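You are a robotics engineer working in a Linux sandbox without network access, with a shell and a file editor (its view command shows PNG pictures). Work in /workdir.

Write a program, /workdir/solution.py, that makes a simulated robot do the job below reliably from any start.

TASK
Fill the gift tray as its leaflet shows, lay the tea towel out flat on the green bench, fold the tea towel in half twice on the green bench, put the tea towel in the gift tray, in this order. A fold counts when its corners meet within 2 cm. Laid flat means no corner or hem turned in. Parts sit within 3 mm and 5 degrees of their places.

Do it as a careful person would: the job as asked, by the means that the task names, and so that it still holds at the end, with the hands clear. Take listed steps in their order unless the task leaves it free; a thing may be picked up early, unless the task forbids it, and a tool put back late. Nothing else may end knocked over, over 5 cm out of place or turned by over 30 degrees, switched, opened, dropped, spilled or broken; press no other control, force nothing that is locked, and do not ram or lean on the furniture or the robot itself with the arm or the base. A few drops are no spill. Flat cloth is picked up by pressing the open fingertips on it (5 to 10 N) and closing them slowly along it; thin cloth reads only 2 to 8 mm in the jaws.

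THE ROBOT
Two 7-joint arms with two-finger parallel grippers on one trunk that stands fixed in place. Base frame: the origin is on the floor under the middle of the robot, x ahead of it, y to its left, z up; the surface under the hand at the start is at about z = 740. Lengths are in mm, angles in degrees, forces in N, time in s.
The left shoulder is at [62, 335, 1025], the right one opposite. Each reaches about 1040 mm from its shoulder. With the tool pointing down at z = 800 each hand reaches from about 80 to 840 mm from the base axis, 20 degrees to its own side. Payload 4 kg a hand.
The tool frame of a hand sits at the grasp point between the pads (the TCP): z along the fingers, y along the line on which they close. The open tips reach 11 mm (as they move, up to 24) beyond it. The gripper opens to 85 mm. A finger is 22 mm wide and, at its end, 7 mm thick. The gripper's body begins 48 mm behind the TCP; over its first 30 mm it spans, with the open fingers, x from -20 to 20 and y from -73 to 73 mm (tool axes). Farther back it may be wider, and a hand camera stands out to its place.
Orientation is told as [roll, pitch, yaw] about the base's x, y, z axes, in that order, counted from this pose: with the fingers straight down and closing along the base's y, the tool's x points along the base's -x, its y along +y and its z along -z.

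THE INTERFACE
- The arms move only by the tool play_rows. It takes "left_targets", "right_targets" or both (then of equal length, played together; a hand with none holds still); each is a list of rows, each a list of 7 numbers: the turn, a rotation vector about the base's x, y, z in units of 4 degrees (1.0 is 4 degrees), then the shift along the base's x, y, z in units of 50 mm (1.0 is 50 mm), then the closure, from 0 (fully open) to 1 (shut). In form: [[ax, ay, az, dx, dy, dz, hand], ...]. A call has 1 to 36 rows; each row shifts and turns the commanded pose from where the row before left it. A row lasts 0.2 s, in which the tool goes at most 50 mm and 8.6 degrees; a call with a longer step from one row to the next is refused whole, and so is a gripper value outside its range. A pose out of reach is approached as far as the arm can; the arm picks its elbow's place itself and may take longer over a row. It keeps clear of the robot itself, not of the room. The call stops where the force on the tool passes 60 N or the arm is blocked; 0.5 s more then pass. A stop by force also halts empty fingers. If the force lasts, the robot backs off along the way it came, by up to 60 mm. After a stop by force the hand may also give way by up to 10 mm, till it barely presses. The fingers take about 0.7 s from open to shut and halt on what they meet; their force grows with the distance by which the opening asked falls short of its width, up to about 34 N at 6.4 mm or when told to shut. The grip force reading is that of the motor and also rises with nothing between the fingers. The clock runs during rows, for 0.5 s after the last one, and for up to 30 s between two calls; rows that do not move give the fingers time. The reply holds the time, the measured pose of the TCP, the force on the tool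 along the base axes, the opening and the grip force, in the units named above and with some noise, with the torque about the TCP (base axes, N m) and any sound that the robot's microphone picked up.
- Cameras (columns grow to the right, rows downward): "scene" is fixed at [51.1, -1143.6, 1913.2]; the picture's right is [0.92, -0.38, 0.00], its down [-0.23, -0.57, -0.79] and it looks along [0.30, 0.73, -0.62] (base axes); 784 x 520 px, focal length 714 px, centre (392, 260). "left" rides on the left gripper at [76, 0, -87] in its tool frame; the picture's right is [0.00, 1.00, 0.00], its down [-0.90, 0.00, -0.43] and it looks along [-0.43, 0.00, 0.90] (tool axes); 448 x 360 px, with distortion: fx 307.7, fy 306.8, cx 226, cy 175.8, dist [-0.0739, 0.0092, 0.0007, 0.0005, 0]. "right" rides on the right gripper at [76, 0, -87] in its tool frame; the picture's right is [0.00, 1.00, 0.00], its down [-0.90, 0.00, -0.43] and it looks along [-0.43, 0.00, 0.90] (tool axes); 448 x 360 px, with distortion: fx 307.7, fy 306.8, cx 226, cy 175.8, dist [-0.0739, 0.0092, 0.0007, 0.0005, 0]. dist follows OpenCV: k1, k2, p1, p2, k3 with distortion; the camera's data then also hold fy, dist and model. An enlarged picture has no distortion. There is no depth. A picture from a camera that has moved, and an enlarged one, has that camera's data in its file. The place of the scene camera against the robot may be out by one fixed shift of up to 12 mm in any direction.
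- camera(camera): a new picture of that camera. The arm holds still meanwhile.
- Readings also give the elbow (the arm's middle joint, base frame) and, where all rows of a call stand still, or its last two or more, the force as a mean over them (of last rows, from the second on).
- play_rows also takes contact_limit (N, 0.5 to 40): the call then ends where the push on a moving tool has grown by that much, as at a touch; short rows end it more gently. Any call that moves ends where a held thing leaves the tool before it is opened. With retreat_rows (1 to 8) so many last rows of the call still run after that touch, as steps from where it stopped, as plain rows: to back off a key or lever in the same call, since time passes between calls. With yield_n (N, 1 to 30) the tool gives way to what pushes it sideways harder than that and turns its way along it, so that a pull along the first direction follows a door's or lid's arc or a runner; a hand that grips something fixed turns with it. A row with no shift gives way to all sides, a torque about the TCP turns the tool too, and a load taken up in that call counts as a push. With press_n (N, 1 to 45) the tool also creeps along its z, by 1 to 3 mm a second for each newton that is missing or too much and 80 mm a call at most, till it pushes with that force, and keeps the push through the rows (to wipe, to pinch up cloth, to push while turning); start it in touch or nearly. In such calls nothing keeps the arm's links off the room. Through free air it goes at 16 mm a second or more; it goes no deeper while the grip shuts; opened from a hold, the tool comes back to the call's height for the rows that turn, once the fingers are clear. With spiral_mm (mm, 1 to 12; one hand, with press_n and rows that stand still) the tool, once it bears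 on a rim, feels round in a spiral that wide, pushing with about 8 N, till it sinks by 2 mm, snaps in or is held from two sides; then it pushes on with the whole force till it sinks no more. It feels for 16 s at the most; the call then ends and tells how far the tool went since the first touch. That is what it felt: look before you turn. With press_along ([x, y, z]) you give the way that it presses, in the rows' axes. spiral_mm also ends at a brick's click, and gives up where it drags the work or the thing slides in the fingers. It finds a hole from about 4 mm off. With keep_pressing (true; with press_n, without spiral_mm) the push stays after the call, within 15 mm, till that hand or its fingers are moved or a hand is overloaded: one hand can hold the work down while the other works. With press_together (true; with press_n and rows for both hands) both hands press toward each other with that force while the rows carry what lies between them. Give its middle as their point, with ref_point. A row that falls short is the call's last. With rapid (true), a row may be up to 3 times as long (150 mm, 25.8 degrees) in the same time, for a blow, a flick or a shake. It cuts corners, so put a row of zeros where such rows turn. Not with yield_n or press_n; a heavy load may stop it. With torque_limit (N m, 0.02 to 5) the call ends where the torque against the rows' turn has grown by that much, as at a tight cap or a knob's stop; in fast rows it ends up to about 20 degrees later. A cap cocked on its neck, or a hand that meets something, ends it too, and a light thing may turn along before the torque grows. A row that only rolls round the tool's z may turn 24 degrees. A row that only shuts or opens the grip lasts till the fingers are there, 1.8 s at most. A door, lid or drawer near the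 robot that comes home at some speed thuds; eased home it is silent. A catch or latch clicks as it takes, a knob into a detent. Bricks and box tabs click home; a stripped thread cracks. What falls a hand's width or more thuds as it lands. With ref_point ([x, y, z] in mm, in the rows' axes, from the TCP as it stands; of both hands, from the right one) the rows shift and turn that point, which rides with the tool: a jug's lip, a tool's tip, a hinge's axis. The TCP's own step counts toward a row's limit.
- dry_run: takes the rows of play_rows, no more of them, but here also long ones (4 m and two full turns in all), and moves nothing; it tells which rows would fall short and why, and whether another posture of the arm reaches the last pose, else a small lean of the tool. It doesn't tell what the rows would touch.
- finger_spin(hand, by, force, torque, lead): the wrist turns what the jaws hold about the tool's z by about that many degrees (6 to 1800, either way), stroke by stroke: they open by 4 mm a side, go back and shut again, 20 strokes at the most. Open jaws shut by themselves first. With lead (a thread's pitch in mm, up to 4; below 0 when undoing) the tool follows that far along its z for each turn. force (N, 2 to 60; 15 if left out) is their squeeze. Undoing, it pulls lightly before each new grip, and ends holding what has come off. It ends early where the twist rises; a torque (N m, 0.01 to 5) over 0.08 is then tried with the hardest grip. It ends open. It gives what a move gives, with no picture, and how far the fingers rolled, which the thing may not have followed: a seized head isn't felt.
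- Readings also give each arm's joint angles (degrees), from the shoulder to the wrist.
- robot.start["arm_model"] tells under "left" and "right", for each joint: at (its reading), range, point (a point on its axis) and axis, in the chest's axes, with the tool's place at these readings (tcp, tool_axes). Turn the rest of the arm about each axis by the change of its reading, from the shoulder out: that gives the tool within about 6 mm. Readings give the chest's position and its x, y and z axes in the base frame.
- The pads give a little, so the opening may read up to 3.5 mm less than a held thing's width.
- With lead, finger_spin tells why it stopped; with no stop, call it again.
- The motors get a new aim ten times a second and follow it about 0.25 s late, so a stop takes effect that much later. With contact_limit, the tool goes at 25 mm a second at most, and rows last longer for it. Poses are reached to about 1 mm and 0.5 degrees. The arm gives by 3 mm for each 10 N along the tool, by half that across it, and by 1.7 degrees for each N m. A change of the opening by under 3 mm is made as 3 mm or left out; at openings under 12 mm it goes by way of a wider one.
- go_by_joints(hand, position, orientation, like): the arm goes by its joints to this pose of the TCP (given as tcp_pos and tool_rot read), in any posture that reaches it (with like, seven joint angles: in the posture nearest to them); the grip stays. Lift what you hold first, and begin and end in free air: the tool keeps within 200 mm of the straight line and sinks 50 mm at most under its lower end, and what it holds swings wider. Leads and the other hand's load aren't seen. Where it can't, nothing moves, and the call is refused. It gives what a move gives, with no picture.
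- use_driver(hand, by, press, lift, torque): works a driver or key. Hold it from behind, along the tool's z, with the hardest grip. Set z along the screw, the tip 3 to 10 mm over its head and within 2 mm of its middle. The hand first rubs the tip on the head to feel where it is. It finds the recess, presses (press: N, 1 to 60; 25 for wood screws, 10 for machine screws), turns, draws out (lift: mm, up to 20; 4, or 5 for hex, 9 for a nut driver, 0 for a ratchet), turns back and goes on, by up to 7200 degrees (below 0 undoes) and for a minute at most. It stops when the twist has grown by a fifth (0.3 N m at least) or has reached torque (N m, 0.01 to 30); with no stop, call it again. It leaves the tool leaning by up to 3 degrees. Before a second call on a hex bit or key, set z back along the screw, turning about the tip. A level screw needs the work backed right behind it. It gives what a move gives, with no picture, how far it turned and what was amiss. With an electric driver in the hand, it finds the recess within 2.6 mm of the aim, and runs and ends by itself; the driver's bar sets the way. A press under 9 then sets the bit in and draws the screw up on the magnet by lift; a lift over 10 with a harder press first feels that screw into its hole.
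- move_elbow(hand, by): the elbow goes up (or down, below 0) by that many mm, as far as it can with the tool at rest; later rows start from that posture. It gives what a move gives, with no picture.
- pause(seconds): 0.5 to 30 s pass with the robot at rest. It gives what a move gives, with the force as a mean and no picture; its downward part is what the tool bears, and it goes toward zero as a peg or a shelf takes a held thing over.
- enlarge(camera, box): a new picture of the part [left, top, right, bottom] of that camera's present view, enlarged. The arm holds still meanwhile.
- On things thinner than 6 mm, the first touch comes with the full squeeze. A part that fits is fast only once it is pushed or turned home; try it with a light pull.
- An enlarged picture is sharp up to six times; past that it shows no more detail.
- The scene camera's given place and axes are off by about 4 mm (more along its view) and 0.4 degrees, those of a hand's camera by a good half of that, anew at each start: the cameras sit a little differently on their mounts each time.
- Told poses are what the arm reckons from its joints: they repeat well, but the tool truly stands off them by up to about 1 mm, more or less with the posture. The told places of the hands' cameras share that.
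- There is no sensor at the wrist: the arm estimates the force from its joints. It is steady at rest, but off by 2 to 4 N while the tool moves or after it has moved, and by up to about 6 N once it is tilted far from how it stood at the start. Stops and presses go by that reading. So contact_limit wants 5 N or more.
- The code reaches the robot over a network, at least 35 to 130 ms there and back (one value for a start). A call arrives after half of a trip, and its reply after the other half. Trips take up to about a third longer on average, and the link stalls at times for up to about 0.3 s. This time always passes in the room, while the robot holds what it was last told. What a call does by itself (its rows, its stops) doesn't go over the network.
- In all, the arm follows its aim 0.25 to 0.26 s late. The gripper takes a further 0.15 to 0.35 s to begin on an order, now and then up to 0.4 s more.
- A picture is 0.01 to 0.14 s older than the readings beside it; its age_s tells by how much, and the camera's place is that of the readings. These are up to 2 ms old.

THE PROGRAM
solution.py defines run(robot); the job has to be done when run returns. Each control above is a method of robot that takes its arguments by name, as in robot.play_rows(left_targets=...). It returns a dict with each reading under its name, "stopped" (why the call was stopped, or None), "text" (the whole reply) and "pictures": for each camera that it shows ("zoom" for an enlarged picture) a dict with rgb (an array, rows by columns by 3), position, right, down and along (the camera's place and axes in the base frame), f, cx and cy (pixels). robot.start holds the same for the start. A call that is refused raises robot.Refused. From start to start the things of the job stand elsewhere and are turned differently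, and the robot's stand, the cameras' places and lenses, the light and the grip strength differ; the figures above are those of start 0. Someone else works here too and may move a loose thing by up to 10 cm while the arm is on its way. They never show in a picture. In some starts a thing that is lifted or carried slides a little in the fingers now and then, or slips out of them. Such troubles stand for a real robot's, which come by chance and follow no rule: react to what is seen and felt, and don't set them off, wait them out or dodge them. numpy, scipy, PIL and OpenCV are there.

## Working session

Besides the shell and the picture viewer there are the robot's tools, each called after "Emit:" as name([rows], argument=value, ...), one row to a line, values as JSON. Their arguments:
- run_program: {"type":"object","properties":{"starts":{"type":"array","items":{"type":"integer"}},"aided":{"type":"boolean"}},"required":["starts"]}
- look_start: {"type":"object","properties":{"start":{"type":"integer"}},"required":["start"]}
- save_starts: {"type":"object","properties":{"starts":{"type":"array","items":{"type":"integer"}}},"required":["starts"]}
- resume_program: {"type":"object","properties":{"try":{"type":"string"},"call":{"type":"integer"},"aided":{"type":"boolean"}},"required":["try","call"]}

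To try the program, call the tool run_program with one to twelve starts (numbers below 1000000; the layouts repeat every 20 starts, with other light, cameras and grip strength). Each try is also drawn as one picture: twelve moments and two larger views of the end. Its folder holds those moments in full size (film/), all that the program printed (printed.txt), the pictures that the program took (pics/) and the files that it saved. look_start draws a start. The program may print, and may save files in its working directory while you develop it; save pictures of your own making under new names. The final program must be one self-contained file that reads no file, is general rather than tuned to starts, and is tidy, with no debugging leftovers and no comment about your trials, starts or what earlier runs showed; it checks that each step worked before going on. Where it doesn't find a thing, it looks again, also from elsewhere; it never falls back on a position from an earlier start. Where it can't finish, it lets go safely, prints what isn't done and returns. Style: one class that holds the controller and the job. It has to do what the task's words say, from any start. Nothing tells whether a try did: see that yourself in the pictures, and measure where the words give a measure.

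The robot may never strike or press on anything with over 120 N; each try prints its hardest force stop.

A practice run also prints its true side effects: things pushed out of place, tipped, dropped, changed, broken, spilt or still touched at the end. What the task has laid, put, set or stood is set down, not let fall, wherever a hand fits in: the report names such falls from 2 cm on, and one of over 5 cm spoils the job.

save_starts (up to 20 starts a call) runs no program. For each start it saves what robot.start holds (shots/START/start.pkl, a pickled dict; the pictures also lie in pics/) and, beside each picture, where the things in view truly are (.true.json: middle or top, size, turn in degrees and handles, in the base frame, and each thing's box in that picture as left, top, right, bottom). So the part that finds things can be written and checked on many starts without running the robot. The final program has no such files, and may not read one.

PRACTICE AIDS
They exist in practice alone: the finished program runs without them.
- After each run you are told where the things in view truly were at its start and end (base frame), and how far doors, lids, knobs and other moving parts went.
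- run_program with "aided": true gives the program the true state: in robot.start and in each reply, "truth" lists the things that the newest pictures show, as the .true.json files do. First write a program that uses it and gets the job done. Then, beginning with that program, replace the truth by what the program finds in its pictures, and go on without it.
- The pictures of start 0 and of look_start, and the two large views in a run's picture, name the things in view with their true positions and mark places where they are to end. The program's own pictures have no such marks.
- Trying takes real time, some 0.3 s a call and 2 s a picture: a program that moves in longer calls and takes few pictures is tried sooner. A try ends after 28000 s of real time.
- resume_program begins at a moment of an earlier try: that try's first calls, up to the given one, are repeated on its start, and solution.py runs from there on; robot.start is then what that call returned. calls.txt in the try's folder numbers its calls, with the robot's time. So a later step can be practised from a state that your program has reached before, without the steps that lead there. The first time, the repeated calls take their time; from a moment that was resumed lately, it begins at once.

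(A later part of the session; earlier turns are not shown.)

Emit:
run_program(starts=[136,137,138,139,140,141,142,143,147,149,151,153], aided=true)

```text
start 136: the program ran to its end; ended at 829 s after 548 calls; force stops 0; side effects: none; picture: runs/087_start136/film.png
truly, at the start (base frame, mm): gift tray middle [448.0, 368.0, 755.0], turned -90.0 degrees; candle tin middle [642.0, 125.0, 761.0], turned -74.0 degrees; match jar middle [376.0, 83.0, 769.0], turned -100.0 degrees; beeswax votive middle [369.0, 148.0, 765.0], turned 167.0 degrees; tin lid middle [529.0, 117.0, 746.0], turned -114.0 degrees; jar cork middle [446.0, 108.0, 751.0], turned -145.0 degrees; tea towel middle [496.0, -27.0, 765.0], its own corners [[635.0, 15.0, 754.0], [591.0, -73.0, 741.0], [401.0, -47.0, 749.0], [559.0, 25.0, 774.0]], 20% lying open; green bench top [638.0, -194.0, 740.0], turned -90.0 degrees; gift tray top [448.0, 406.0, 744.0], turned -90.0 degrees; gift tray leaflet middle [828.0, 144.0, 873.0], turned -78.0 degrees
truly, at the end (base frame, mm): gift tray middle [448.0, 368.0, 755.0], turned -90.0 degrees; candle tin middle [529.0, 272.0, 769.0], turned -74.0 degrees; match jar middle [444.0, 273.0, 777.0], turned -100.0 degrees; beeswax votive middle [363.0, 273.0, 773.0], turned 167.0 degrees; tin lid middle [529.0, 272.0, 787.0], turned -103.0 degrees; jar cork middle [444.0, 273.0, 808.0], turned -135.0 degrees; tea towel middle [510.0, -81.0, 763.0], its own corners [[537.0, -109.0, 741.0], [532.0, -124.0, 741.0], [488.0, -153.0, 741.0], [522.0, -82.0, 741.0]], 16% lying open; green bench top [638.0, -194.0, 740.0], turned -90.0 degrees; gift tray top [448.0, 406.0, 744.0], turned -90.0 degrees; gift tray leaflet middle [828.0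, 144.0, 873.0], turned -78.0 degrees; yellow t-shirt middle [522.0, -519.0, 775.0], its own corners (two of the hem, then the upper outer ends) [[442.0, -514.0, 743.0], [518.0, -496.0, 742.0], [540.0, -617.0, 741.0], [462.0, -446.0, 743.0]], the middle of its top edge [615.0, -571.0, 742.0], 17% lying open
trying again: the towel is not in the fingers
trying again: there is no room for the fingers
trying again: the towel is not in the fingers
trying again: the towel is not in the fingers
trying again: the towel's end does not lie on the bench

start 137: the program ran to its end; ended at 700 s after 442 calls; force stops 1, the hardest at 60 N; side effects: none; picture: runs/087_start137/film.png
truly, at the start (base frame, mm): gift tray middle [481.0, 423.0, 755.0], turned -92.0 degrees; candle tin middle [642.0, 121.0, 761.0], turned -121.0 degrees; match jar middle [382.0, 202.0, 769.0], turned 153.0 degrees; beeswax votive middle [334.0, 115.0, 765.0], turned -18.0 degrees; tin lid middle [550.0, 175.0, 746.0], turned -80.0 degrees; jar cork middle [451.0, 215.0, 751.0], turned -45.0 degrees; tea towel middle [520.0, -6.0, 762.0], its own corners [[602.0, 126.0, 757.0], [623.0, 36.0, 741.0], [442.0, -105.0, 741.0], [549.0, 53.0, 783.0]], 22% lying open; green bench top [638.0, -144.0, 740.0], turned -90.0 degrees; gift tray top [482.0, 461.0, 744.0], turned -92.0 degrees; gift tray leaflet middle [824.0, 302.0, 873.0], turned -90.0 degrees
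truly, at the end (base frame, mm): gift tray middle [479.0, 425.0, 755.0], turned -92.0 degrees; candle tin middle [560.0, 327.0, 769.0], turned -72.0 degrees; match jar middle [473.0, 328.0, 777.0], turned 153.0 degrees; beeswax votive middle [392.0, 331.0, 773.0], turned -18.0 degrees; tin lid middle [560.0, 327.0, 787.0], turned -79.0 degrees; jar cork middle [473.0, 328.0, 808.0], turned -44.0 degrees; tea towel middle [499.0, 453.0, 753.0], its own corners [[411.0, 509.0, 751.0], [512.0, 426.0, 751.0], [444.0, 516.0, 748.0], [409.0, 512.0, 747.0]], 23% lying open; green bench top [638.0, -144.0, 740.0], turned -90.0 degrees; gift tray top [480.0, 463.0, 744.0], turned -92.0 degrees; folded yellow t-shirt middle [510.0, -735.0, 771.0], turned -89.0 degrees; yellow t-shirt middle [522.0, -468.0, 775.0], its own corners (two of the hem, then the upper outer ends) [[442.0, -464.0, 743.0], [518.0, -446.0, 742.0], [540.0, -567.0, 741.0], [462.0, -396.0, 742.0]], the middle of its top edge [615.0, -521.0, 742.0], 17% lying open; folded yellow t-shirt middle [507.0, -732.0, 750.0], turned -91.0 degrees; gift tray leaflet middle [824.0, 302.0, 873.0], turned -90.0 degrees
trying again: the towel was moved
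trying again: the towel was moved
trying again: the towel is not in the fingers
all done

start 138: the program ran to its end; ended at 614 s after 420 calls; force stops 0; side effects: none; picture: runs/087_start138/film.png
truly, at the start (base frame, mm): gift tray middle [393.0, 368.0, 755.0], turned -92.0 degrees; candle tin middle [572.0, 87.0, 761.0], turned -101.0 degrees; match jar middle [390.0, 186.0, 769.0], turned -75.0 degrees; beeswax votive middle [286.0, 102.0, 765.0], turned 165.0 degrees; tin lid middle [490.0, 127.0, 746.0], turned -94.0 degrees; jar cork middle [381.0, 117.0, 751.0], turned 65.0 degrees; tea towel middle [429.0, -88.0, 761.0], its own corners [[577.0, -52.0, 759.0], [532.0, -127.0, 741.0], [297.0, -128.0, 741.0], [493.0, -107.0, 777.0]], 22% lying open; green bench top [588.0, -194.0, 740.0], turned -90.0 degrees; gift tray top [394.0, 406.0, 744.0], turned -92.0 degrees; gift tray leaflet middle [790.0, 248.0, 873.0], turned -79.0 degrees
truly, at the end (base frame, mm): gift tray middle [393.0, 368.0, 755.0], turned -92.0 degrees; candle tin middle [472.0, 270.0, 769.0], turned -101.0 degrees; match jar middle [387.0, 272.0, 777.0], turned -76.0 degrees; beeswax votive middle [306.0, 276.0, 773.0], turned 165.0 degrees; tin lid middle [472.0, 270.0, 787.0], turned -94.0 degrees; jar cork middle [387.0, 272.0, 808.0], turned 64.0 degrees; tea towel middle [424.0, 420.0, 757.0], its own corners [[331.0, 465.0, 745.0], [313.0, 464.0, 746.0], [530.0, 303.0, 776.0], [350.0, 466.0, 745.0]], 25% lying open; green bench top [588.0, -194.0, 740.0], turned -90.0 degrees; gift tray top [394.0, 406.0, 744.0], turned -92.0 degrees; yellow t-shirt middle [473.0, -518.0, 774.0], its own corners (two of the hem, then the upper outer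 ends) [[392.0, -514.0, 743.0], [468.0, -496.0, 742.0], [490.0, -617.0, 741.0], [412.0, -446.0, 743.0]], the middle of its top edge [565.0, -571.0, 742.0], 17% lying open; folded yellow t-shirt middle [460.0, -785.0, 771.0], turned -89.0 degrees; folded yellow t-shirt middle [457.0, -782.0, 750.0], turned -91.0 degrees
trying again: the towel is not in the fingers
all done

start 139: the program ran to its end; ended at 639 s after 427 calls; force stops 0; side effects: none; picture: runs/087_start139/film.png
truly, at the start (base frame, mm): gift tray middle [478.0, 324.0, 755.0], turned 98.0 degrees; candle tin middle [584.0, 43.0, 761.0], turned -75.0 degrees; match jar middle [512.0, 37.0, 769.0], turned -50.0 degrees; beeswax votive middle [280.0, 103.0, 765.0], turned 15.0 degrees; tin lid middle [431.0, 86.0, 746.0], turned -98.0 degrees; jar cork middle [344.0, 45.0, 751.0], turned -2.0 degrees; tea towel middle [362.0, -158.0, 760.0], its own corners [[493.0, -72.0, 762.0], [474.0, -175.0, 741.0], [251.0, -197.0, 741.0], [315.0, -79.0, 752.0]], 23% lying open; green bench top [588.0, -244.0, 740.0], turned -90.0 degrees; gift tray top [483.0, 286.0, 744.0], turned 98.0 degrees; gift tray leaflet middle [785.0, 79.0, 873.0], turned -101.0 degrees; yellow t-shirt middle [472.0, -568.0, 775.0], its own corners (two of the hem, then the upper outer ends) [[392.0, -564.0, 743.0], [468.0, -546.0, 742.0], [490.0, -667.0, 741.0], [412.0, -496.0, 743.0]], the middle of its top edge [565.0, -621.0, 742.0], 17% lying open
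truly, at the end (base frame, mm): gift tray middle [479.0, 325.0, 755.0], turned 97.0 degrees; candle tin middle [386.0, 410.0, 769.0], turned -114.0 degrees; match jar middle [471.0, 421.0, 777.0], turned -66.0 degrees; beeswax votive middle [549.0, 430.0, 773.0], turned 15.0 degrees; tin lid middle [386.0, 410.0, 787.0], turned -108.0 degrees; jar cork middle [471.0, 421.0, 808.0], turned -2.0 degrees; tea towel middle [504.0, 296.0, 752.0], its own corners [[414.0, 326.0, 747.0], [441.0, 351.0, 745.0], [429.0, 341.0, 745.0], [413.0, 345.0, 755.0]], 24% lying open; green bench top [588.0, -244.0, 740.0], turned -90.0 degrees; gift tray top [483.0, 287.0, 744.0], turned 97.0 degrees; yellow t-shirt middle [472.0, -568.0, 775.0], its own corners (two of the hem, then the upper outer ends) [[392.0, -564.0, 743.0], [468.0, -546.0, 742.0], [490.0, -667.0, 741.0], [412.0, -496.0, 743.0]], the middle of its top edge [565.0, -621.0, 742.0], 17% lying open; gift tray leaflet middle [785.0, 79.0, 873.0], turned -101.0 degrees; folded yellow t-shirt middle [460.0, -835.0, 771.0], turned -89.0 degrees; folded yellow t-shirt middle [457.0, -832.0, 750.0], turned -91.0 degrees
trying again: the towel is not in the fingers
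all done

start 140: the program ran to its end; ended at 683 s after 404 calls; force stops 0; side effects: none; picture: runs/087_start140/film.png
truly, at the start (base frame, mm): gift tray middle [436.0, 373.0, 755.0], turned -92.0 degrees; candle tin middle [603.0, 113.0, 761.0], turned -79.0 degrees; match jar middle [356.0, 89.0, 769.0], turned 130.0 degrees; beeswax votive middle [308.0, 178.0, 765.0], turned 158.0 degrees; tin lid middle [488.0, 142.0, 746.0], turned 108.0 degrees; jar cork middle [391.0, 176.0, 751.0], turned -174.0 degrees; tea towel middle [435.0, -54.0, 763.0], its own corners [[561.0, 17.0, 753.0], [537.0, -62.0, 741.0], [348.0, -102.0, 741.0], [433.0, 23.0, 751.0]], 20% lying open; green bench top [588.0, -194.0, 740.0], turned -90.0 degrees; gift tray top [437.0, 411.0, 744.0], turned -92.0 degrees; gift tray leaflet middle [773.0, 224.0, 873.0], turned -82.0 degrees
truly, at the end (base frame, mm): gift tray middle [436.0, 374.0, 755.0], turned -92.0 degrees; candle tin middle [514.0, 275.0, 769.0], turned -80.0 degrees; match jar middle [429.0, 278.0, 777.0], turned 130.0 degrees; beeswax votive middle [348.0, 281.0, 773.0], turned 157.0 degrees; tin lid middle [514.0, 275.0, 787.0], turned 108.0 degrees; jar cork middle [429.0, 278.0, 808.0], turned -171.0 degrees; tea towel middle [513.0, -82.0, 756.0], its own corners [[448.0, -138.0, 741.0], [599.0, -141.0, 768.0], [382.0, -13.0, 743.0], [485.0, -123.0, 743.0]], 23% lying open; green bench top [588.0, -194.0, 740.0], turned -90.0 degrees; gift tray top [437.0, 412.0, 744.0], turned -92.0 degrees; yellow t-shirt middle [472.0, -518.0, 775.0], its own corners (two of the hem, then the upper outer ends) [[392.0, -514.0, 743.0], [468.0, -496.0, 742.0], [490.0, -617.0, 741.0],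 [412.0, -446.0, 743.0]], the middle of its top edge [565.0, -571.0, 742.0], 17% lying open; folded yellow t-shirt middle [460.0, -785.0, 771.0], turned -89.0 degrees; folded yellow t-shirt middle [457.0, -782.0, 750.0], turned -91.0 degrees; gift tray leaflet middle [773.0, 224.0, 873.0], turned -82.0 degrees
trying again: the towel's end does not lie on the bench
trying again: the towel's end does not lie on the bench
trying again: the towel's end does not lie on the bench
trying again: the towel's end does not lie on the bench

start 141: the program ran to its end; ended at 949 s after 526 calls; force stops 0; side effects: none; picture: runs/087_start141/film.png
truly, at the start (base frame, mm): gift tray middle [509.0, 356.0, 755.0], turned 93.0 degrees; candle tin middle [545.0, 151.0, 761.0], turned -72.0 degrees; match jar middle [358.0, 141.0, 769.0], turned 81.0 degrees; beeswax votive middle [314.0, 205.0, 765.0], turned 47.0 degrees; tin lid middle [436.0, 141.0, 746.0], turned 93.0 degrees; jar cork middle [321.0, 311.0, 751.0], turned -13.0 degrees; tea towel middle [457.0, -82.0, 760.0], its own corners [[534.0, 54.0, 754.0], [547.0, -41.0, 741.0], [427.0, -246.0, 743.0], [496.0, -16.0, 783.0]], 25% lying open; green bench top [638.0, -194.0, 740.0], turned -90.0 degrees; gift tray top [512.0, 318.0, 744.0], turned 93.0 degrees; gift tray leaflet middle [785.0, 253.0, 873.0], turned -91.0 degrees
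truly, at the end (base frame, mm): gift tray middle [510.0, 357.0, 755.0], turned 93.0 degrees; candle tin middle [422.0, 449.0, 769.0], turned -71.0 degrees; match jar middle [508.0, 453.0, 777.0], turned 81.0 degrees; beeswax votive middle [588.0, 458.0, 773.0], turned 46.0 degrees; tin lid middle [422.0, 449.0, 787.0], turned 134.0 degrees; jar cork middle [508.0, 453.0, 808.0], turned 17.0 degrees; tea towel middle [509.0, -141.0, 747.0], its own corners [[346.0, -207.0, 751.0], [548.0, -326.0, 757.0], [364.0, -63.0, 744.0], [599.0, 100.0, 741.0]], 55% lying open; green bench top [638.0, -194.0, 740.0], turned -90.0 degrees; gift tray top [512.0, 319.0, 744.0], turned 93.0 degrees; yellow t-shirt middle [522.0, -519.0, 775.0], its own corners (two of the hem, then the upper outer ends) [[442.0, -514.0, 743.0], [518.0, -496.0, 742.0], [540.0, -617.0, 741.0], [462.0, -446.0, 743.0]], the middle of its top edge [615.0, -571.0, 742.0], 17% lying open; gift tray leaflet middle [785.0, 253.0, 873.0], turned -91.0 degrees
trying again: the towel's end does not lie on the bench

start 142: the program ran to its end; ended at 762 s after 445 calls; force stops 0; side effects: none; picture: runs/087_start142/film.png
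truly, at the start (base frame, mm): gift tray middle [418.0, 330.0, 755.0], turned -91.0 degrees; candle tin middle [558.0, -12.0, 761.0], turned -100.0 degrees; match jar middle [445.0, 133.0, 769.0], turned -34.0 degrees; beeswax votive middle [265.0, 122.0, 765.0], turned 132.0 degrees; tin lid middle [430.0, 39.0, 746.0], turned -7.0 degrees; jar cork middle [348.0, 101.0, 751.0], turned -144.0 degrees; tea towel middle [378.0, -156.0, 763.0], its own corners [[499.0, -80.0, 760.0], [477.0, -181.0, 741.0], [275.0, -190.0, 741.0], [400.0, -77.0, 741.0]], 22% lying open; green bench top [538.0, -244.0, 740.0], turned -90.0 degrees; gift tray top [419.0, 368.0, 744.0], turned -91.0 degrees; gift tray leaflet middle [732.0, 211.0, 873.0], turned -90.0 degrees
truly, at the end (base frame, mm): gift tray middle [418.0, 332.0, 755.0], turned -91.0 degrees; match jar middle [412.0, 236.0, 777.0], turned -34.0 degrees; beeswax votive middle [332.0, 238.0, 773.0], turned 132.0 degrees; jar cork middle [412.0, 236.0, 808.0], turned -145.0 degrees; tea towel middle [443.0, -25.0, 742.0], its own corners [[348.0, -175.0, 755.0], [332.0, 106.0, 759.0], [330.0, 111.0, 746.0], [356.0, -180.0, 750.0]], 51% lying open; green bench top [538.0, -244.0, 740.0], turned -90.0 degrees; gift tray top [418.0, 370.0, 744.0], turned -91.0 degrees; gift tray leaflet middle [732.0, 211.0, 873.0], turned -90.0 degrees
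trying again: the towel is not in the fingers

start 143: the program ran to its end; ended at 730 s after 418 calls; force stops 0; side effects: none; picture: runs/087_start143/film.png
truly, at the start (base frame, mm): gift tray middle [486.0, 416.0, 755.0], turned -84.0 degrees; candle tin middle [650.0, 171.0, 761.0], turned -101.0 degrees; match jar middle [466.0, 186.0, 769.0], turned 72.0 degrees; beeswax votive middle [402.0, 202.0, 765.0], turned -80.0 degrees; tin lid middle [570.0, 169.0, 746.0], turned -107.0 degrees; jar cork middle [333.0, 101.0, 751.0], turned -178.0 degrees; tea towel middle [436.0, -28.0, 757.0], its own corners [[546.0, 92.0, 755.0], [538.0, 6.0, 751.0], [345.0, -95.0, 741.0], [296.0, 12.0, 741.0]], 29% lying open; green bench top [638.0, -144.0, 740.0], turned -90.0 degrees; gift tray top [483.0, 454.0, 744.0], turned -84.0 degrees; gift tray leaflet middle [804.0, 318.0, 873.0], turned -93.0 degrees
truly, at the end (base frame, mm): gift tray middle [486.0, 417.0, 755.0], turned -84.0 degrees; candle tin middle [578.0, 330.0, 769.0], turned -151.0 degrees; match jar middle [492.0, 322.0, 777.0], turned 44.0 degrees; beeswax votive middle [412.0, 314.0, 773.0], turned -81.0 degrees; tin lid middle [578.0, 330.0, 787.0], turned -106.0 degrees; tea towel middle [453.0, -116.0, 752.0], its own corners [[291.0, -156.0, 741.0], [318.0, -47.0, 741.0], [421.0, -139.0, 756.0], [554.0, -89.0, 764.0]], 38% lying open; green bench top [638.0, -144.0, 740.0], turned -90.0 degrees; yellow t-shirt middle [522.0, -469.0, 775.0], its own corners (two of the hem, then the upper outer ends) [[442.0, -464.0, 743.0], [518.0, -446.0, 742.0], [540.0, -567.0, 741.0], [462.0, -396.0, 743.0]], the middle of its top edge [615.0, -521.0, 742.0], 17% lying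 open
trying again: the towel is not in the fingers
trying again: the towel is not in the fingers

start 147: the program ran to its end; ended at 622 s after 419 calls; force stops 0; side effects: none; picture: runs/087_start147/film.png
truly, at the start (base frame, mm): gift tray middle [419.0, 304.0, 755.0], turned -96.0 degrees; candle tin middle [538.0, 96.0, 761.0], turned -69.0 degrees; match jar middle [608.0, 135.0, 769.0], turned -74.0 degrees; beeswax votive middle [452.0, 69.0, 765.0], turned 117.0 degrees; tin lid middle [286.0, 15.0, 746.0], turned -87.0 degrees; jar cork middle [370.0, 39.0, 751.0], turned 32.0 degrees; tea towel middle [380.0, -123.0, 761.0], its own corners [[476.0, -21.0, 751.0], [485.0, -75.0, 746.0], [312.0, -248.0, 741.0], [408.0, -42.0, 762.0]], 21% lying open; green bench top [588.0, -244.0, 740.0], turned -90.0 degrees; gift tray top [422.0, 342.0, 744.0], turned -96.0 degrees; gift tray leaflet middle [761.0, 136.0, 873.0], turned -94.0 degrees
truly, at the end (base frame, mm): gift tray middle [418.0, 304.0, 755.0], turned -96.0 degrees; candle tin middle [490.0, 200.0, 769.0], turned -71.0 degrees; match jar middle [405.0, 209.0, 777.0], turned -74.0 degrees; beeswax votive middle [324.0, 218.0, 773.0], turned 117.0 degrees; tin lid middle [490.0, 200.0, 787.0], turned -86.0 degrees; jar cork middle [405.0, 209.0, 808.0], turned -19.0 degrees; tea towel middle [444.0, 357.0, 752.0], its own corners [[350.0, 411.0, 749.0], [369.0, 412.0, 745.0], [369.0, 426.0, 759.0], [365.0, 428.0, 761.0]], 24% lying open; green bench top [588.0, -244.0, 740.0], turned -90.0 degrees; gift tray top [422.0, 342.0, 744.0], turned -96.0 degrees; yellow t-shirt middle [472.0, -568.0, 775.0], its own corners (two of the hem, then the upper outer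 ends) [[392.0, -564.0, 743.0], [468.0, -546.0, 742.0], [491.0, -667.0, 741.0], [413.0, -496.0, 743.0]], the middle of its top edge [566.0, -621.0, 742.0], 17% lying open; folded yellow t-shirt middle [461.0, -835.0, 771.0], turned -89.0 degrees; folded yellow t-shirt middle [458.0, -831.0, 750.0], turned -91.0 degrees; gift tray leaflet middle [761.0, 136.0, 873.0], turned -94.0 degrees
trying again: the towel is not in the fingers
all done

start 149: the program ran to its end; ended at 687 s after 461 calls; force stops 0; side effects: none; picture: runs/087_start149/film.png
truly, at the start (base frame, mm): gift tray middle [412.0, 346.0, 755.0], turned -94.0 degrees; candle tin middle [548.0, 129.0, 761.0], turned -102.0 degrees; match jar middle [315.0, 144.0, 769.0], turned 77.0 degrees; beeswax votive middle [243.0, 84.0, 765.0], turned 124.0 degrees; tin lid middle [444.0, 99.0, 746.0], turned -137.0 degrees; jar cork middle [224.0, 189.0, 751.0], turned -23.0 degrees; tea towel middle [335.0, -98.0, 759.0], its own corners [[468.0, -8.0, 750.0], [442.0, -95.0, 741.0], [256.0, -148.0, 741.0], [293.0, -19.0, 762.0]], 25% lying open; green bench top [538.0, -194.0, 740.0], turned -90.0 degrees; gift tray top [414.0, 384.0, 744.0], turned -94.0 degrees; gift tray leaflet middle [701.0, 295.0, 873.0], turned -91.0 degrees
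truly, at the end (base frame, mm): gift tray middle [412.0, 347.0, 755.0], turned -93.0 degrees; candle tin middle [488.0, 247.0, 769.0], turned -62.0 degrees; match jar middle [403.0, 252.0, 777.0], turned 77.0 degrees; beeswax votive middle [323.0, 257.0, 773.0], turned 124.0 degrees; tin lid middle [488.0, 247.0, 787.0], turned -137.0 degrees; jar cork middle [403.0, 252.0, 808.0], turned -22.0 degrees; tea towel middle [438.0, 391.0, 751.0], its own corners [[334.0, 454.0, 749.0], [355.0, 446.0, 745.0], [353.0, 461.0, 757.0], [369.0, 465.0, 767.0]], 26% lying open; green bench top [538.0, -194.0, 740.0], turned -90.0 degrees; gift tray top [414.0, 385.0, 744.0], turned -93.0 degrees; gift tray leaflet middle [701.0, 295.0, 873.0], turned -91.0 degrees; yellow t-shirt middle [422.0, -518.0, 775.0], its own corners (two of the hem, then the upper outer ends) [[342.0, -514.0, 743.0], [418.0, -496.0, 742.0], [440.0, -617.0, 741.0], [362.0, -446.0, 743.0]], the middle of its top edge [515.0, -571.0, 742.0], 17% lying open; folded yellow t-shirt middle [410.0, -785.0, 771.0], turned -89.0 degrees; folded yellow t-shirt middle [407.0, -782.0, 750.0], turned -91.0 degrees
trying again: the towel is not in the fingers
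all done

start 151: the program ran to its end; ended at 782 s after 466 calls; force stops 0; side effects: none; picture: runs/087_start151/film.png
truly, at the start (base frame, mm): gift tray middle [526.0, 311.0, 755.0], turned -92.0 degrees; candle tin middle [618.0, 101.0, 761.0], turned -92.0 degrees; match jar middle [351.0, -1.0, 769.0], turned -92.0 degrees; beeswax votive middle [481.0, 90.0, 765.0], turned 87.0 degrees; tin lid middle [635.0, -7.0, 746.0], turned -68.0 degrees; jar cork middle [399.0, 68.0, 751.0], turned 107.0 degrees; tea towel middle [440.0, -150.0, 761.0], its own corners [[587.0, -129.0, 752.0], [541.0, -194.0, 741.0], [309.0, -210.0, 741.0], [497.0, -128.0, 785.0]], 23% lying open; green bench top [638.0, -244.0, 740.0], turned -90.0 degrees; gift tray top [527.0, 349.0, 744.0], turned -92.0 degrees; gift tray leaflet middle [823.0, 139.0, 873.0], turned -85.0 degrees; yellow t-shirt middle [522.0, -569.0, 775.0], its own corners (two of the hem, then the upper outer ends) [[442.0, -564.0, 743.0], [518.0, -546.0, 742.0], [540.0, -667.0, 741.0], [462.0, -496.0, 743.0]], the middle of its top edge [615.0, -621.0, 742.0], 17% lying open
truly, at the end (base frame, mm): gift tray middle [525.0, 312.0, 755.0], turned -92.0 degrees; candle tin middle [603.0, 213.0, 769.0], turned -92.0 degrees; match jar middle [517.0, 216.0, 777.0], turned -92.0 degrees; beeswax votive middle [436.0, 220.0, 773.0], turned 87.0 degrees; tin lid middle [603.0, 213.0, 787.0], turned -68.0 degrees; jar cork middle [517.0, 216.0, 808.0], turned 107.0 degrees; tea towel middle [544.0, 353.0, 751.0], its own corners [[468.0, 417.0, 745.0], [462.0, 420.0, 752.0], [448.0, 405.0, 747.0], [473.0, 423.0, 746.0]], 25% lying open; green bench top [638.0, -244.0, 740.0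], turned -90.0 degrees; gift tray top [526.0, 350.0, 744.0], turned -92.0 degrees; yellow t-shirt middle [522.0, -569.0, 775.0], its own corners (two of the hem, then the upper outer ends) [[442.0, -564.0, 743.0], [518.0, -546.0, 742.0], [540.0, -667.0, 741.0], [462.0, -496.0, 743.0]], the middle of its top edge [615.0, -621.0, 742.0], 17% lying open; gift tray leaflet middle [823.0, 139.0, 873.0], turned -85.0 degrees; folded yellow t-shirt middle [510.0, -835.0, 771.0], turned -89.0 degrees; folded yellow t-shirt middle [507.0, -832.0, 750.0], turned -91.0 degrees
trying again: the towel's end does not lie on the bench
all done

start 153: the program ran to its end; ended at 785 s after 445 calls; force stops 0; side effects: none; picture: runs/087_start153/film.png
truly, at the start (base frame, mm): gift tray middle [490.0, 321.0, 755.0], turned 93.0 degrees; candle tin middle [648.0, 114.0, 761.0], turned -92.0 degrees; match jar middle [442.0, 52.0, 769.0], turned -8.0 degrees; beeswax votive middle [535.0, 83.0, 765.0], turned -106.0 degrees; tin lid middle [633.0, -72.0, 746.0], turned 35.0 degrees; jar cork middle [337.0, 115.0, 751.0], turned -110.0 degrees; tea towel middle [485.0, -139.0, 760.0], its own corners [[587.0, -34.0, 759.0], [582.0, -111.0, 741.0], [376.0, -218.0, 741.0], [457.0, -72.0, 745.0]], 20% lying open; green bench top [638.0, -244.0, 740.0], turned -90.0 degrees; gift tray top [493.0, 283.0, 744.0], turned 93.0 degrees; gift tray leaflet middle [851.0, 159.0, 873.0], turned -82.0 degrees
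truly, at the end (base frame, mm): gift tray middle [491.0, 321.0, 755.0], turned 93.0 degrees; candle tin middle [404.0, 413.0, 769.0], turned -91.0 degrees; match jar middle [490.0, 417.0, 777.0], turned -8.0 degrees; beeswax votive middle [570.0, 422.0, 773.0], turned -105.0 degrees; tin lid middle [404.0, 413.0, 787.0], turned -35.0 degrees; jar cork middle [490.0, 417.0, 808.0], turned -110.0 degrees; tea towel middle [494.0, -134.0, 745.0], its own corners [[543.0, -377.0, 741.0], [403.0, -278.0, 741.0], [596.0, 91.0, 763.0], [334.0, -9.0, 741.0]], 57% lying open; green bench top [638.0, -244.0, 740.0], turned -90.0 degrees; gift tray top [493.0, 283.0, 744.0], turned 93.0 degrees; gift tray leaflet middle [851.0, 159.0, 873.0], turned -82.0 degrees; yellow t-shirt middle [522.0, -568.0, 775.0], its own corners (two of the hem, then the upper outer ends) [[442.0, -564.0, 743.0], [518.0, -546.0, 742.0], [541.0, -667.0, 741.0], [463.0, -496.0, 743.0]], the middle of its top edge [616.0, -621.0, 742.0], 17% lying open
trying again: the towel was moved
trying again: the towel was moved
trying again: the towel was moved
```

```bash
cd /workdir; python3 tools/seq.py 087 | cut -c1-230; grep -h "R END" runs/087_start*/log.txt | cut -c1-150
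```

```text
087_start136 
  [032 0.2 [99,175,79,192,242,108]] f-1: P[2.5] t313 P[3.2] S459
  [036 0.59 [272,269,412,414,511,190]] f-1: way 0 near P[2.0,2.0] S380
  [041 0.99 [294,290,432,419,526,506]] fs:
  [044 0.98 [295,293,427,428,526,511]] f0: P[0.0,2.0] !in the fingers
  [049 0.96 [295,288,401,423,519,490]] f-1: way 0 near !for the fingers
  [052 0.96 [295,288,401,423,519,490]] f-1: way 0 near (again) P[2.0,2.8] S380
  [057 0.98 [281,294,436,417,521,507]] fs:
  [060 0.99 [291,294,430,432,522,520]] f0: P[0.0,0.0] !in the fingers
  [065 0.96 [294,281,432,420,515,513]] f-1: way 0 near P[2.0,2.0] S383
  [070 0.99 [290,295,435,426,521,520]] fs:
  [073 1.0 [294,294,433,431,527,519]] f0: P[0.0,0.5] !in the fingers
  [078 0.92 [295,286,356,430,510,463]] f-1: P[2.5] t357 P[2.8] S460
  [082 0.58 [275,268,425,423,515,207]] f-1: way 0 near P[2.0,2.0] S383
  [087 0.99 [288,296,434,424,524,514]] fs:
  [090 1.0 [292,296,431,434,529,517]] f0: P[1.2,2.0] S266
  [105 0.51 [291,295,16,15,283,303]] f1: (again) P[5.2,2.8]
  [120 0.27 [3,26,23,12,13,26]] f-1: P[4.0] !on the bench real time 3047 END [123 0.1 [12,51,27,18,26,38]]
087_start137 
  [032 0.22 [94,195,94,229,281,87]] f-1: P[2.0] t242 P[3.2] t184 (again) P[2.8] t264 P[4.4] t277 P[2.8] S459
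  [042 0.59 [268,145,407,395,491,257]] f-1: way 0 near !towel was moved
  [044 0.59 [268,145,407,395,491,257]] f-1: way 0 near !towel was moved
  [046 0.59 [268,145,407,395,491,257]] f-1: way 0 near P[2.4,2.4] S385
  [051 0.99 [283,297,437,412,527,500]] fs:
  [054 0.99 [287,292,432,425,530,504]] f0: P[2.0,2.4] S265
  [069 0.51 [292,282,13,7,287,287]] f1: P[0.0,0.0] !in the fingers
  [077 0.51 [292,282,13,7,287,287]] f1: P[2.0,4.0]
  [090 0.27 [13,10,4,5,8,15]] f2: P[16.0] real time 3076 END [098 0.23 [131,35,5,113,34,134]]
087_start138 
  [032 0.22 [89,200,102,235,291,57]] f-1: P[3.0] t238 P[2.7] t355 P[2.3] S461
  [038 0.55 [268,232,431,430,509,243]] f-1: way 0 near (again) P[0.0,1.9] !in the fingers
  [043 0.58 [267,243,429,424,507,232]] f-1: way 0 near (again) P[1.9,9.5] S384
  [048 0.89 [232,279,435,419,519,473]] f-1: way 0 near P[2.3,1.9] S385
  [053 0.98 [286,283,419,430,520,502]] fs:
  [056 0.99 [294,293,432,424,528,510]] f0: (again) P[1.5,1.9] S265
  [071 0.5 [284,297,5,11,292,289]] f1: P[3.4,8.4]
  [086 0.27 [24,89,5,90,84,22]] f2: P[6.1] real time 2245 END [094 0.25 [18,245,19,272,258,37]]
087_start139 
  [034 0.23 [107,135,178,224,273,186]] f-1: P[2.0] t283 P[3.6] t265 P[2.4] t307 P[2.8] S458
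  [042 0.58 [276,207,419,384,503,206]] f-1: way 0 near P[2.0,2.0] S374
  [047 0.97 [284,289,432,398,510,498]] fs:
  [050 0.99 [284,293,428,423,523,506]] f0: P[2.0,2.0] S266
  [065 0.5 [296,285,3,17,283,297]] f1: P[0.0,2.0] !in the fingers
  [072 0.49 [287,258,20,17,274,270]] f1: P[5.2,3.6]
  [085 0.27 [30,12,17,13,18,17]] f2: P[11.6] real time 2359 END [093 0.24 [37,19,21,16,21,30]]
087_start140 
  [034 0.2 [83,151,128,193,244,135]] f-1: P[1.9] t325 P[2.7] S459
  [038 0.53 [246,271,389,424,507,194]] f-1: way 0 near P[2.7,1.9] S385
  [043 0.95 [292,271,432,418,524,495]] fs:
  [046 0.97 [294,287,427,424,526,504]] f0: P[2.7,1.9] S258
  [061 0.5 [294,290,15,30,277,308]] f-1: P[3.0] t74 (again) (again) P[3.0] !on the bench
  [068 0.23 [127,56,39,153,38,97]] f-1: P[4.6] !on the bench
  [071 0.18 [180,20,26,178,13,160]] f-1: P[7.2] !on the bench
  [074 0.17 [168,10,27,153,21,144]] f-1: P[7.2] !on the bench real time 3044 END [076 0.1 [183,136,58,273,94,152]]
087_start141 
  [032 0.25 [97,243,85,238,319,71]] f-1: P[1.5] t316 P[2.9] S459
  [036 0.59 [283,258,413,414,513,191]] f-1: way 0 near P[6.5,2.5] S383
  [041 1.0 [296,291,432,424,525,512]] fs:
  [044 1.0 [295,291,430,432,525,518]] f0: P[2.5,2.1] S262
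  [059 0.5 [292,286,5,15,285,293]] f1: P[2.1,6.8]
  [074 0.25 [25,11,19,14,14,17]] f-1: P[4.4] !on the bench
  [078 0.21 [124,63,56,7,117,70]] f-1: P[3.2] t249 P[3.6] t228 (again) P[3.2] t246 P[3.6] t246 P[12.7] S411
  [088 0.43 [91,93,418,401,373,427]] f-1: P[2.5] t174 P[8.7] t286 P[2.9] t287 P[3.6] t289 P[7.6] S460 real time 3902 END [096 0.2 [246,222,243,279,37,388]]
087_start142 
  [033 0.22 [105,169,101,202,250,129]] f-1: P[2.0] t311 P[3.2] S461
  [037 0.6 [289,270,421,414,499,193]] f-1: way 0 near P[2.9,1.2] !in the fingers
  [042 0.26 [277,181,184,275,153,102]] f-1: P[2.3] t202 (again) (again) P[3.5] t246 P[3.5] t193 P[3.2] t322 P[12.8] S460
  [052 0.59 [275,230,418,404,495,214]] f-1: way 0 near (again) P[2.0,2.9] S383
  [057 0.87 [230,248,432,411,486,481]] f-1: way 0 near P[2.3,2.0] S385
  [062 0.88 [222,248,420,435,486,489]] f-1: way 0 near P[2.9,2.3] S385
  [067 0.97 [292,292,434,416,521,511]] fs:
  [070 1.0 [295,293,433,432,527,519]] f0: P[4.9,2.9] S264 real time 3102 END [070 1.0 [295,293,433,432,527,519]]
087_start143 
  [032 0.29 [86,118,263,218,275,242]] f-1: P[2.4] t224 P[2.8] t172 (again) P[3.1] t259 (again) P[3.8] t282 P[11.9] S459
  [042 0.55 [244,102,348,414,272,437]] f-1: way 0 near P[2.4,2.4] S387 !in the fingers
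  [048 0.28 [61,211,279,305,319,230]] f-1: (again) P[3.1] t298 P[2.4] t342 (again) P[3.5] S457
  [054 0.59 [274,197,422,418,513,242]] f-1: way 0 near (again) P[2.1,2.4] S370
  [059 0.86 [196,293,435,429,510,478]] f-1: way 0 near P[1.8,2.4] S381
  [064 0.99 [291,292,431,418,521,509]] fs:
  [067 1.0 [290,295,432,433,528,516]] f0: (again) P[1.8,1.8] S268 !in the fingers real time 3020 END [067 1.0 [290,295,432,433,528,516]]
087_start147 
  [034 0.21 [55,228,72,245,280,85]] f-1: P[2.9] t224 P[2.9] t211 P[1.9] t335 P[2.9] S459
  [042 0.61 [273,269,432,421,512,211]] f-1: way 0 near (again) P[3.5,2.4] S381
  [047 0.99 [296,289,429,424,522,513]] fs:
  [050 0.99 [295,289,429,428,527,511]] f0: P[1.6,1.6] S265
  [065 0.51 [290,284,22,16,285,290]] f1: P[0.0,0.0] !in the fingers
  [072 0.51 [290,284,22,16,285,290]] f1: P[4.8,1.9]
  [085 0.27 [17,14,34,16,19,25]] f2: P[6.1] real time 2350 END [093 0.24 [19,5,26,20,26,23]]
087_start149 
  [033 0.25 [91,136,176,193,254,169]] f-1: P[2.5] t302 P[2.5] t267 P[3.2] t329 P[2.5] S459
  [041 0.62 [242,287,405,426,511,203]] f-1: way 0 near P[2.0,2.5] S386
  [046 0.94 [281,252,431,416,514,486]] f-1: way 0 far P[2.5,3.5] S383
  [052 0.94 [288,255,432,415,512,494]] fs:
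  [055 0.96 [286,274,429,422,518,500]] f-1: way 0 far (again) P[2.0,2.8] S385
  [061 1.0 [290,292,429,422,522,509]] fs:
  [065 1.0 [292,292,427,428,523,512]] f0: P[2.0,2.5] S265 !in the fingers
  [074 0.51 [291,275,33,19,287,282]] f1: P[2.8,2.5]
  [087 0.27 [10,28,35,17,12,43]] f2: P[11.2] real time 2742 END [095 0.26 [23,19,41,19,22,32]]
087_start151 
  [032 0.23 [80,210,96,233,290,91]] f-1: P[2.3] t248 (again) P[3.7] t136 (again) P[4.4] !on the bench
  [039 0.2 [98,130,180,95,83,96]] f-1: P[3.7] t156 P[2.8] t326 P[2.8] S459
  [045 0.43 [229,246,298,424,518,181]] f-1: way 0 near P[2.1,2.8] S385
  [050 0.78 [232,166,434,408,485,443]] f-1: way 0 near P[2.3,2.1] S384
  [055 0.98 [283,293,425,426,523,504]] fs:
  [058 1.0 [291,295,432,420,528,506]] f0: P[2.1,2.1] S262
  [073 0.52 [292,297,6,4,293,296]] f1: P[3.7,5.3]
  [088 0.26 [20,25,6,14,19,23]] f2: P[9.2] real time 3214 END [096 0.25 [10,31,8,21,23,13]]
087_start153 
  [032 0.2 [79,167,136,232,281,131]] f-1: P[3.3] t221 P[2.9] t188 P[2.9] t279 P[2.9] t233 (again) P[4.0] t258 P[3.3] S430
  [044 0.55 [179,269,395,403,459,244]] f-1: way 0 near P[2.4,2.9] S385
  [049 0.49 [144,226,418,311,443,277]] f-1: way 0 near (again) P[2.0,2.9] S386
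  [054 0.51 [215,214,405,417,417,295]] f-1: way 0 near !towel was moved
  [056 0.51 [215,214,405,417,417,295]] f-1: way 0 near !towel was moved
  [058 0.51 [215,214,405,417,417,295]] f-1: way 0 near P[2.0,3.5] S386
  [063 0.53 [207,278,413,419,412,281]] f-1: way 0 near P[2.0,2.9] S386
  [068 0.55 [197,279,404,417,408,279]] f-1: way 0 far !towel was moved
  [070 0.55 [197,279,404,417,408,279]] f-1: way 0 near (again) P[2.0,2.0] S385
  [075 0.6 [154,277,427,421,485,290]] f-1: way 0 near (again) P[2.4,1.5] S386 real time 3110 END [075 0.6 [154,277,427,421,485,290]]
# R END TRUE [[537,-109,741],[532,-124,741],[488,-153,741],[522,-82,741]] open 0.16 top 806 d [16,79,31,53,66,43]
# R END TRUE [[411,509,751],[512,426,751],[444,516,748],[409,512,747]] open 0.23 top 775 d [131,35,5,113,34,134]
# R END TRUE [[331,465,745],[313,464,746],[530,303,776],[350,466,745]] open 0.25 top 791 d [18,245,19,272,258,37]
# R END TRUE [[414,326,747],[441,351,745],[429,341,745],[413,345,755]] open 0.24 top 777 d [37,19,21,16,21,30]
# R END TRUE [[448,-138,741],[599,-141,768],[382,-13,743],[485,-123,743]] open 0.23 top 789 d [153,151,40,253,141,118]
# R END TRUE [[346,-207,751],[548,-326,757],[364,-63,744],[599,100,741]] open 0.55 top 786 d [235,286,398,321,145,429]
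# R END TRUE [[348,-175,755],[332,106,759],[330,111,746],[356,-180,750]] open 0.51 top 759 d [281,292,11,14,287,287]
# R END TRUE [[291,-156,741],[318,-47,741],[421,-139,756],[554,-89,764]] open 0.38 top 784 d [112,142,272,139,132,241]
# R END TRUE [[350,411,749],[369,412,745],[369,426,759],[365,428,761]] open 0.24 top 793 d [19,5,26,20,26,23]
# R END TRUE [[334,454,749],[355,446,745],[353,461,757],[369,465,767]] open 0.26 top 778 d [23,19,41,19,22,32]
# R END TRUE [[468,417,745],[462,420,752],[448,405,747],[473,423,746]] open 0.25 top 774 d [10,31,8,21,23,13]
# R END TRUE [[543,-377,741],[403,-278,741],[596,91,763],[334,-9,741]] open 0.57 top 773 d [171,281,423,417,472,278]
```

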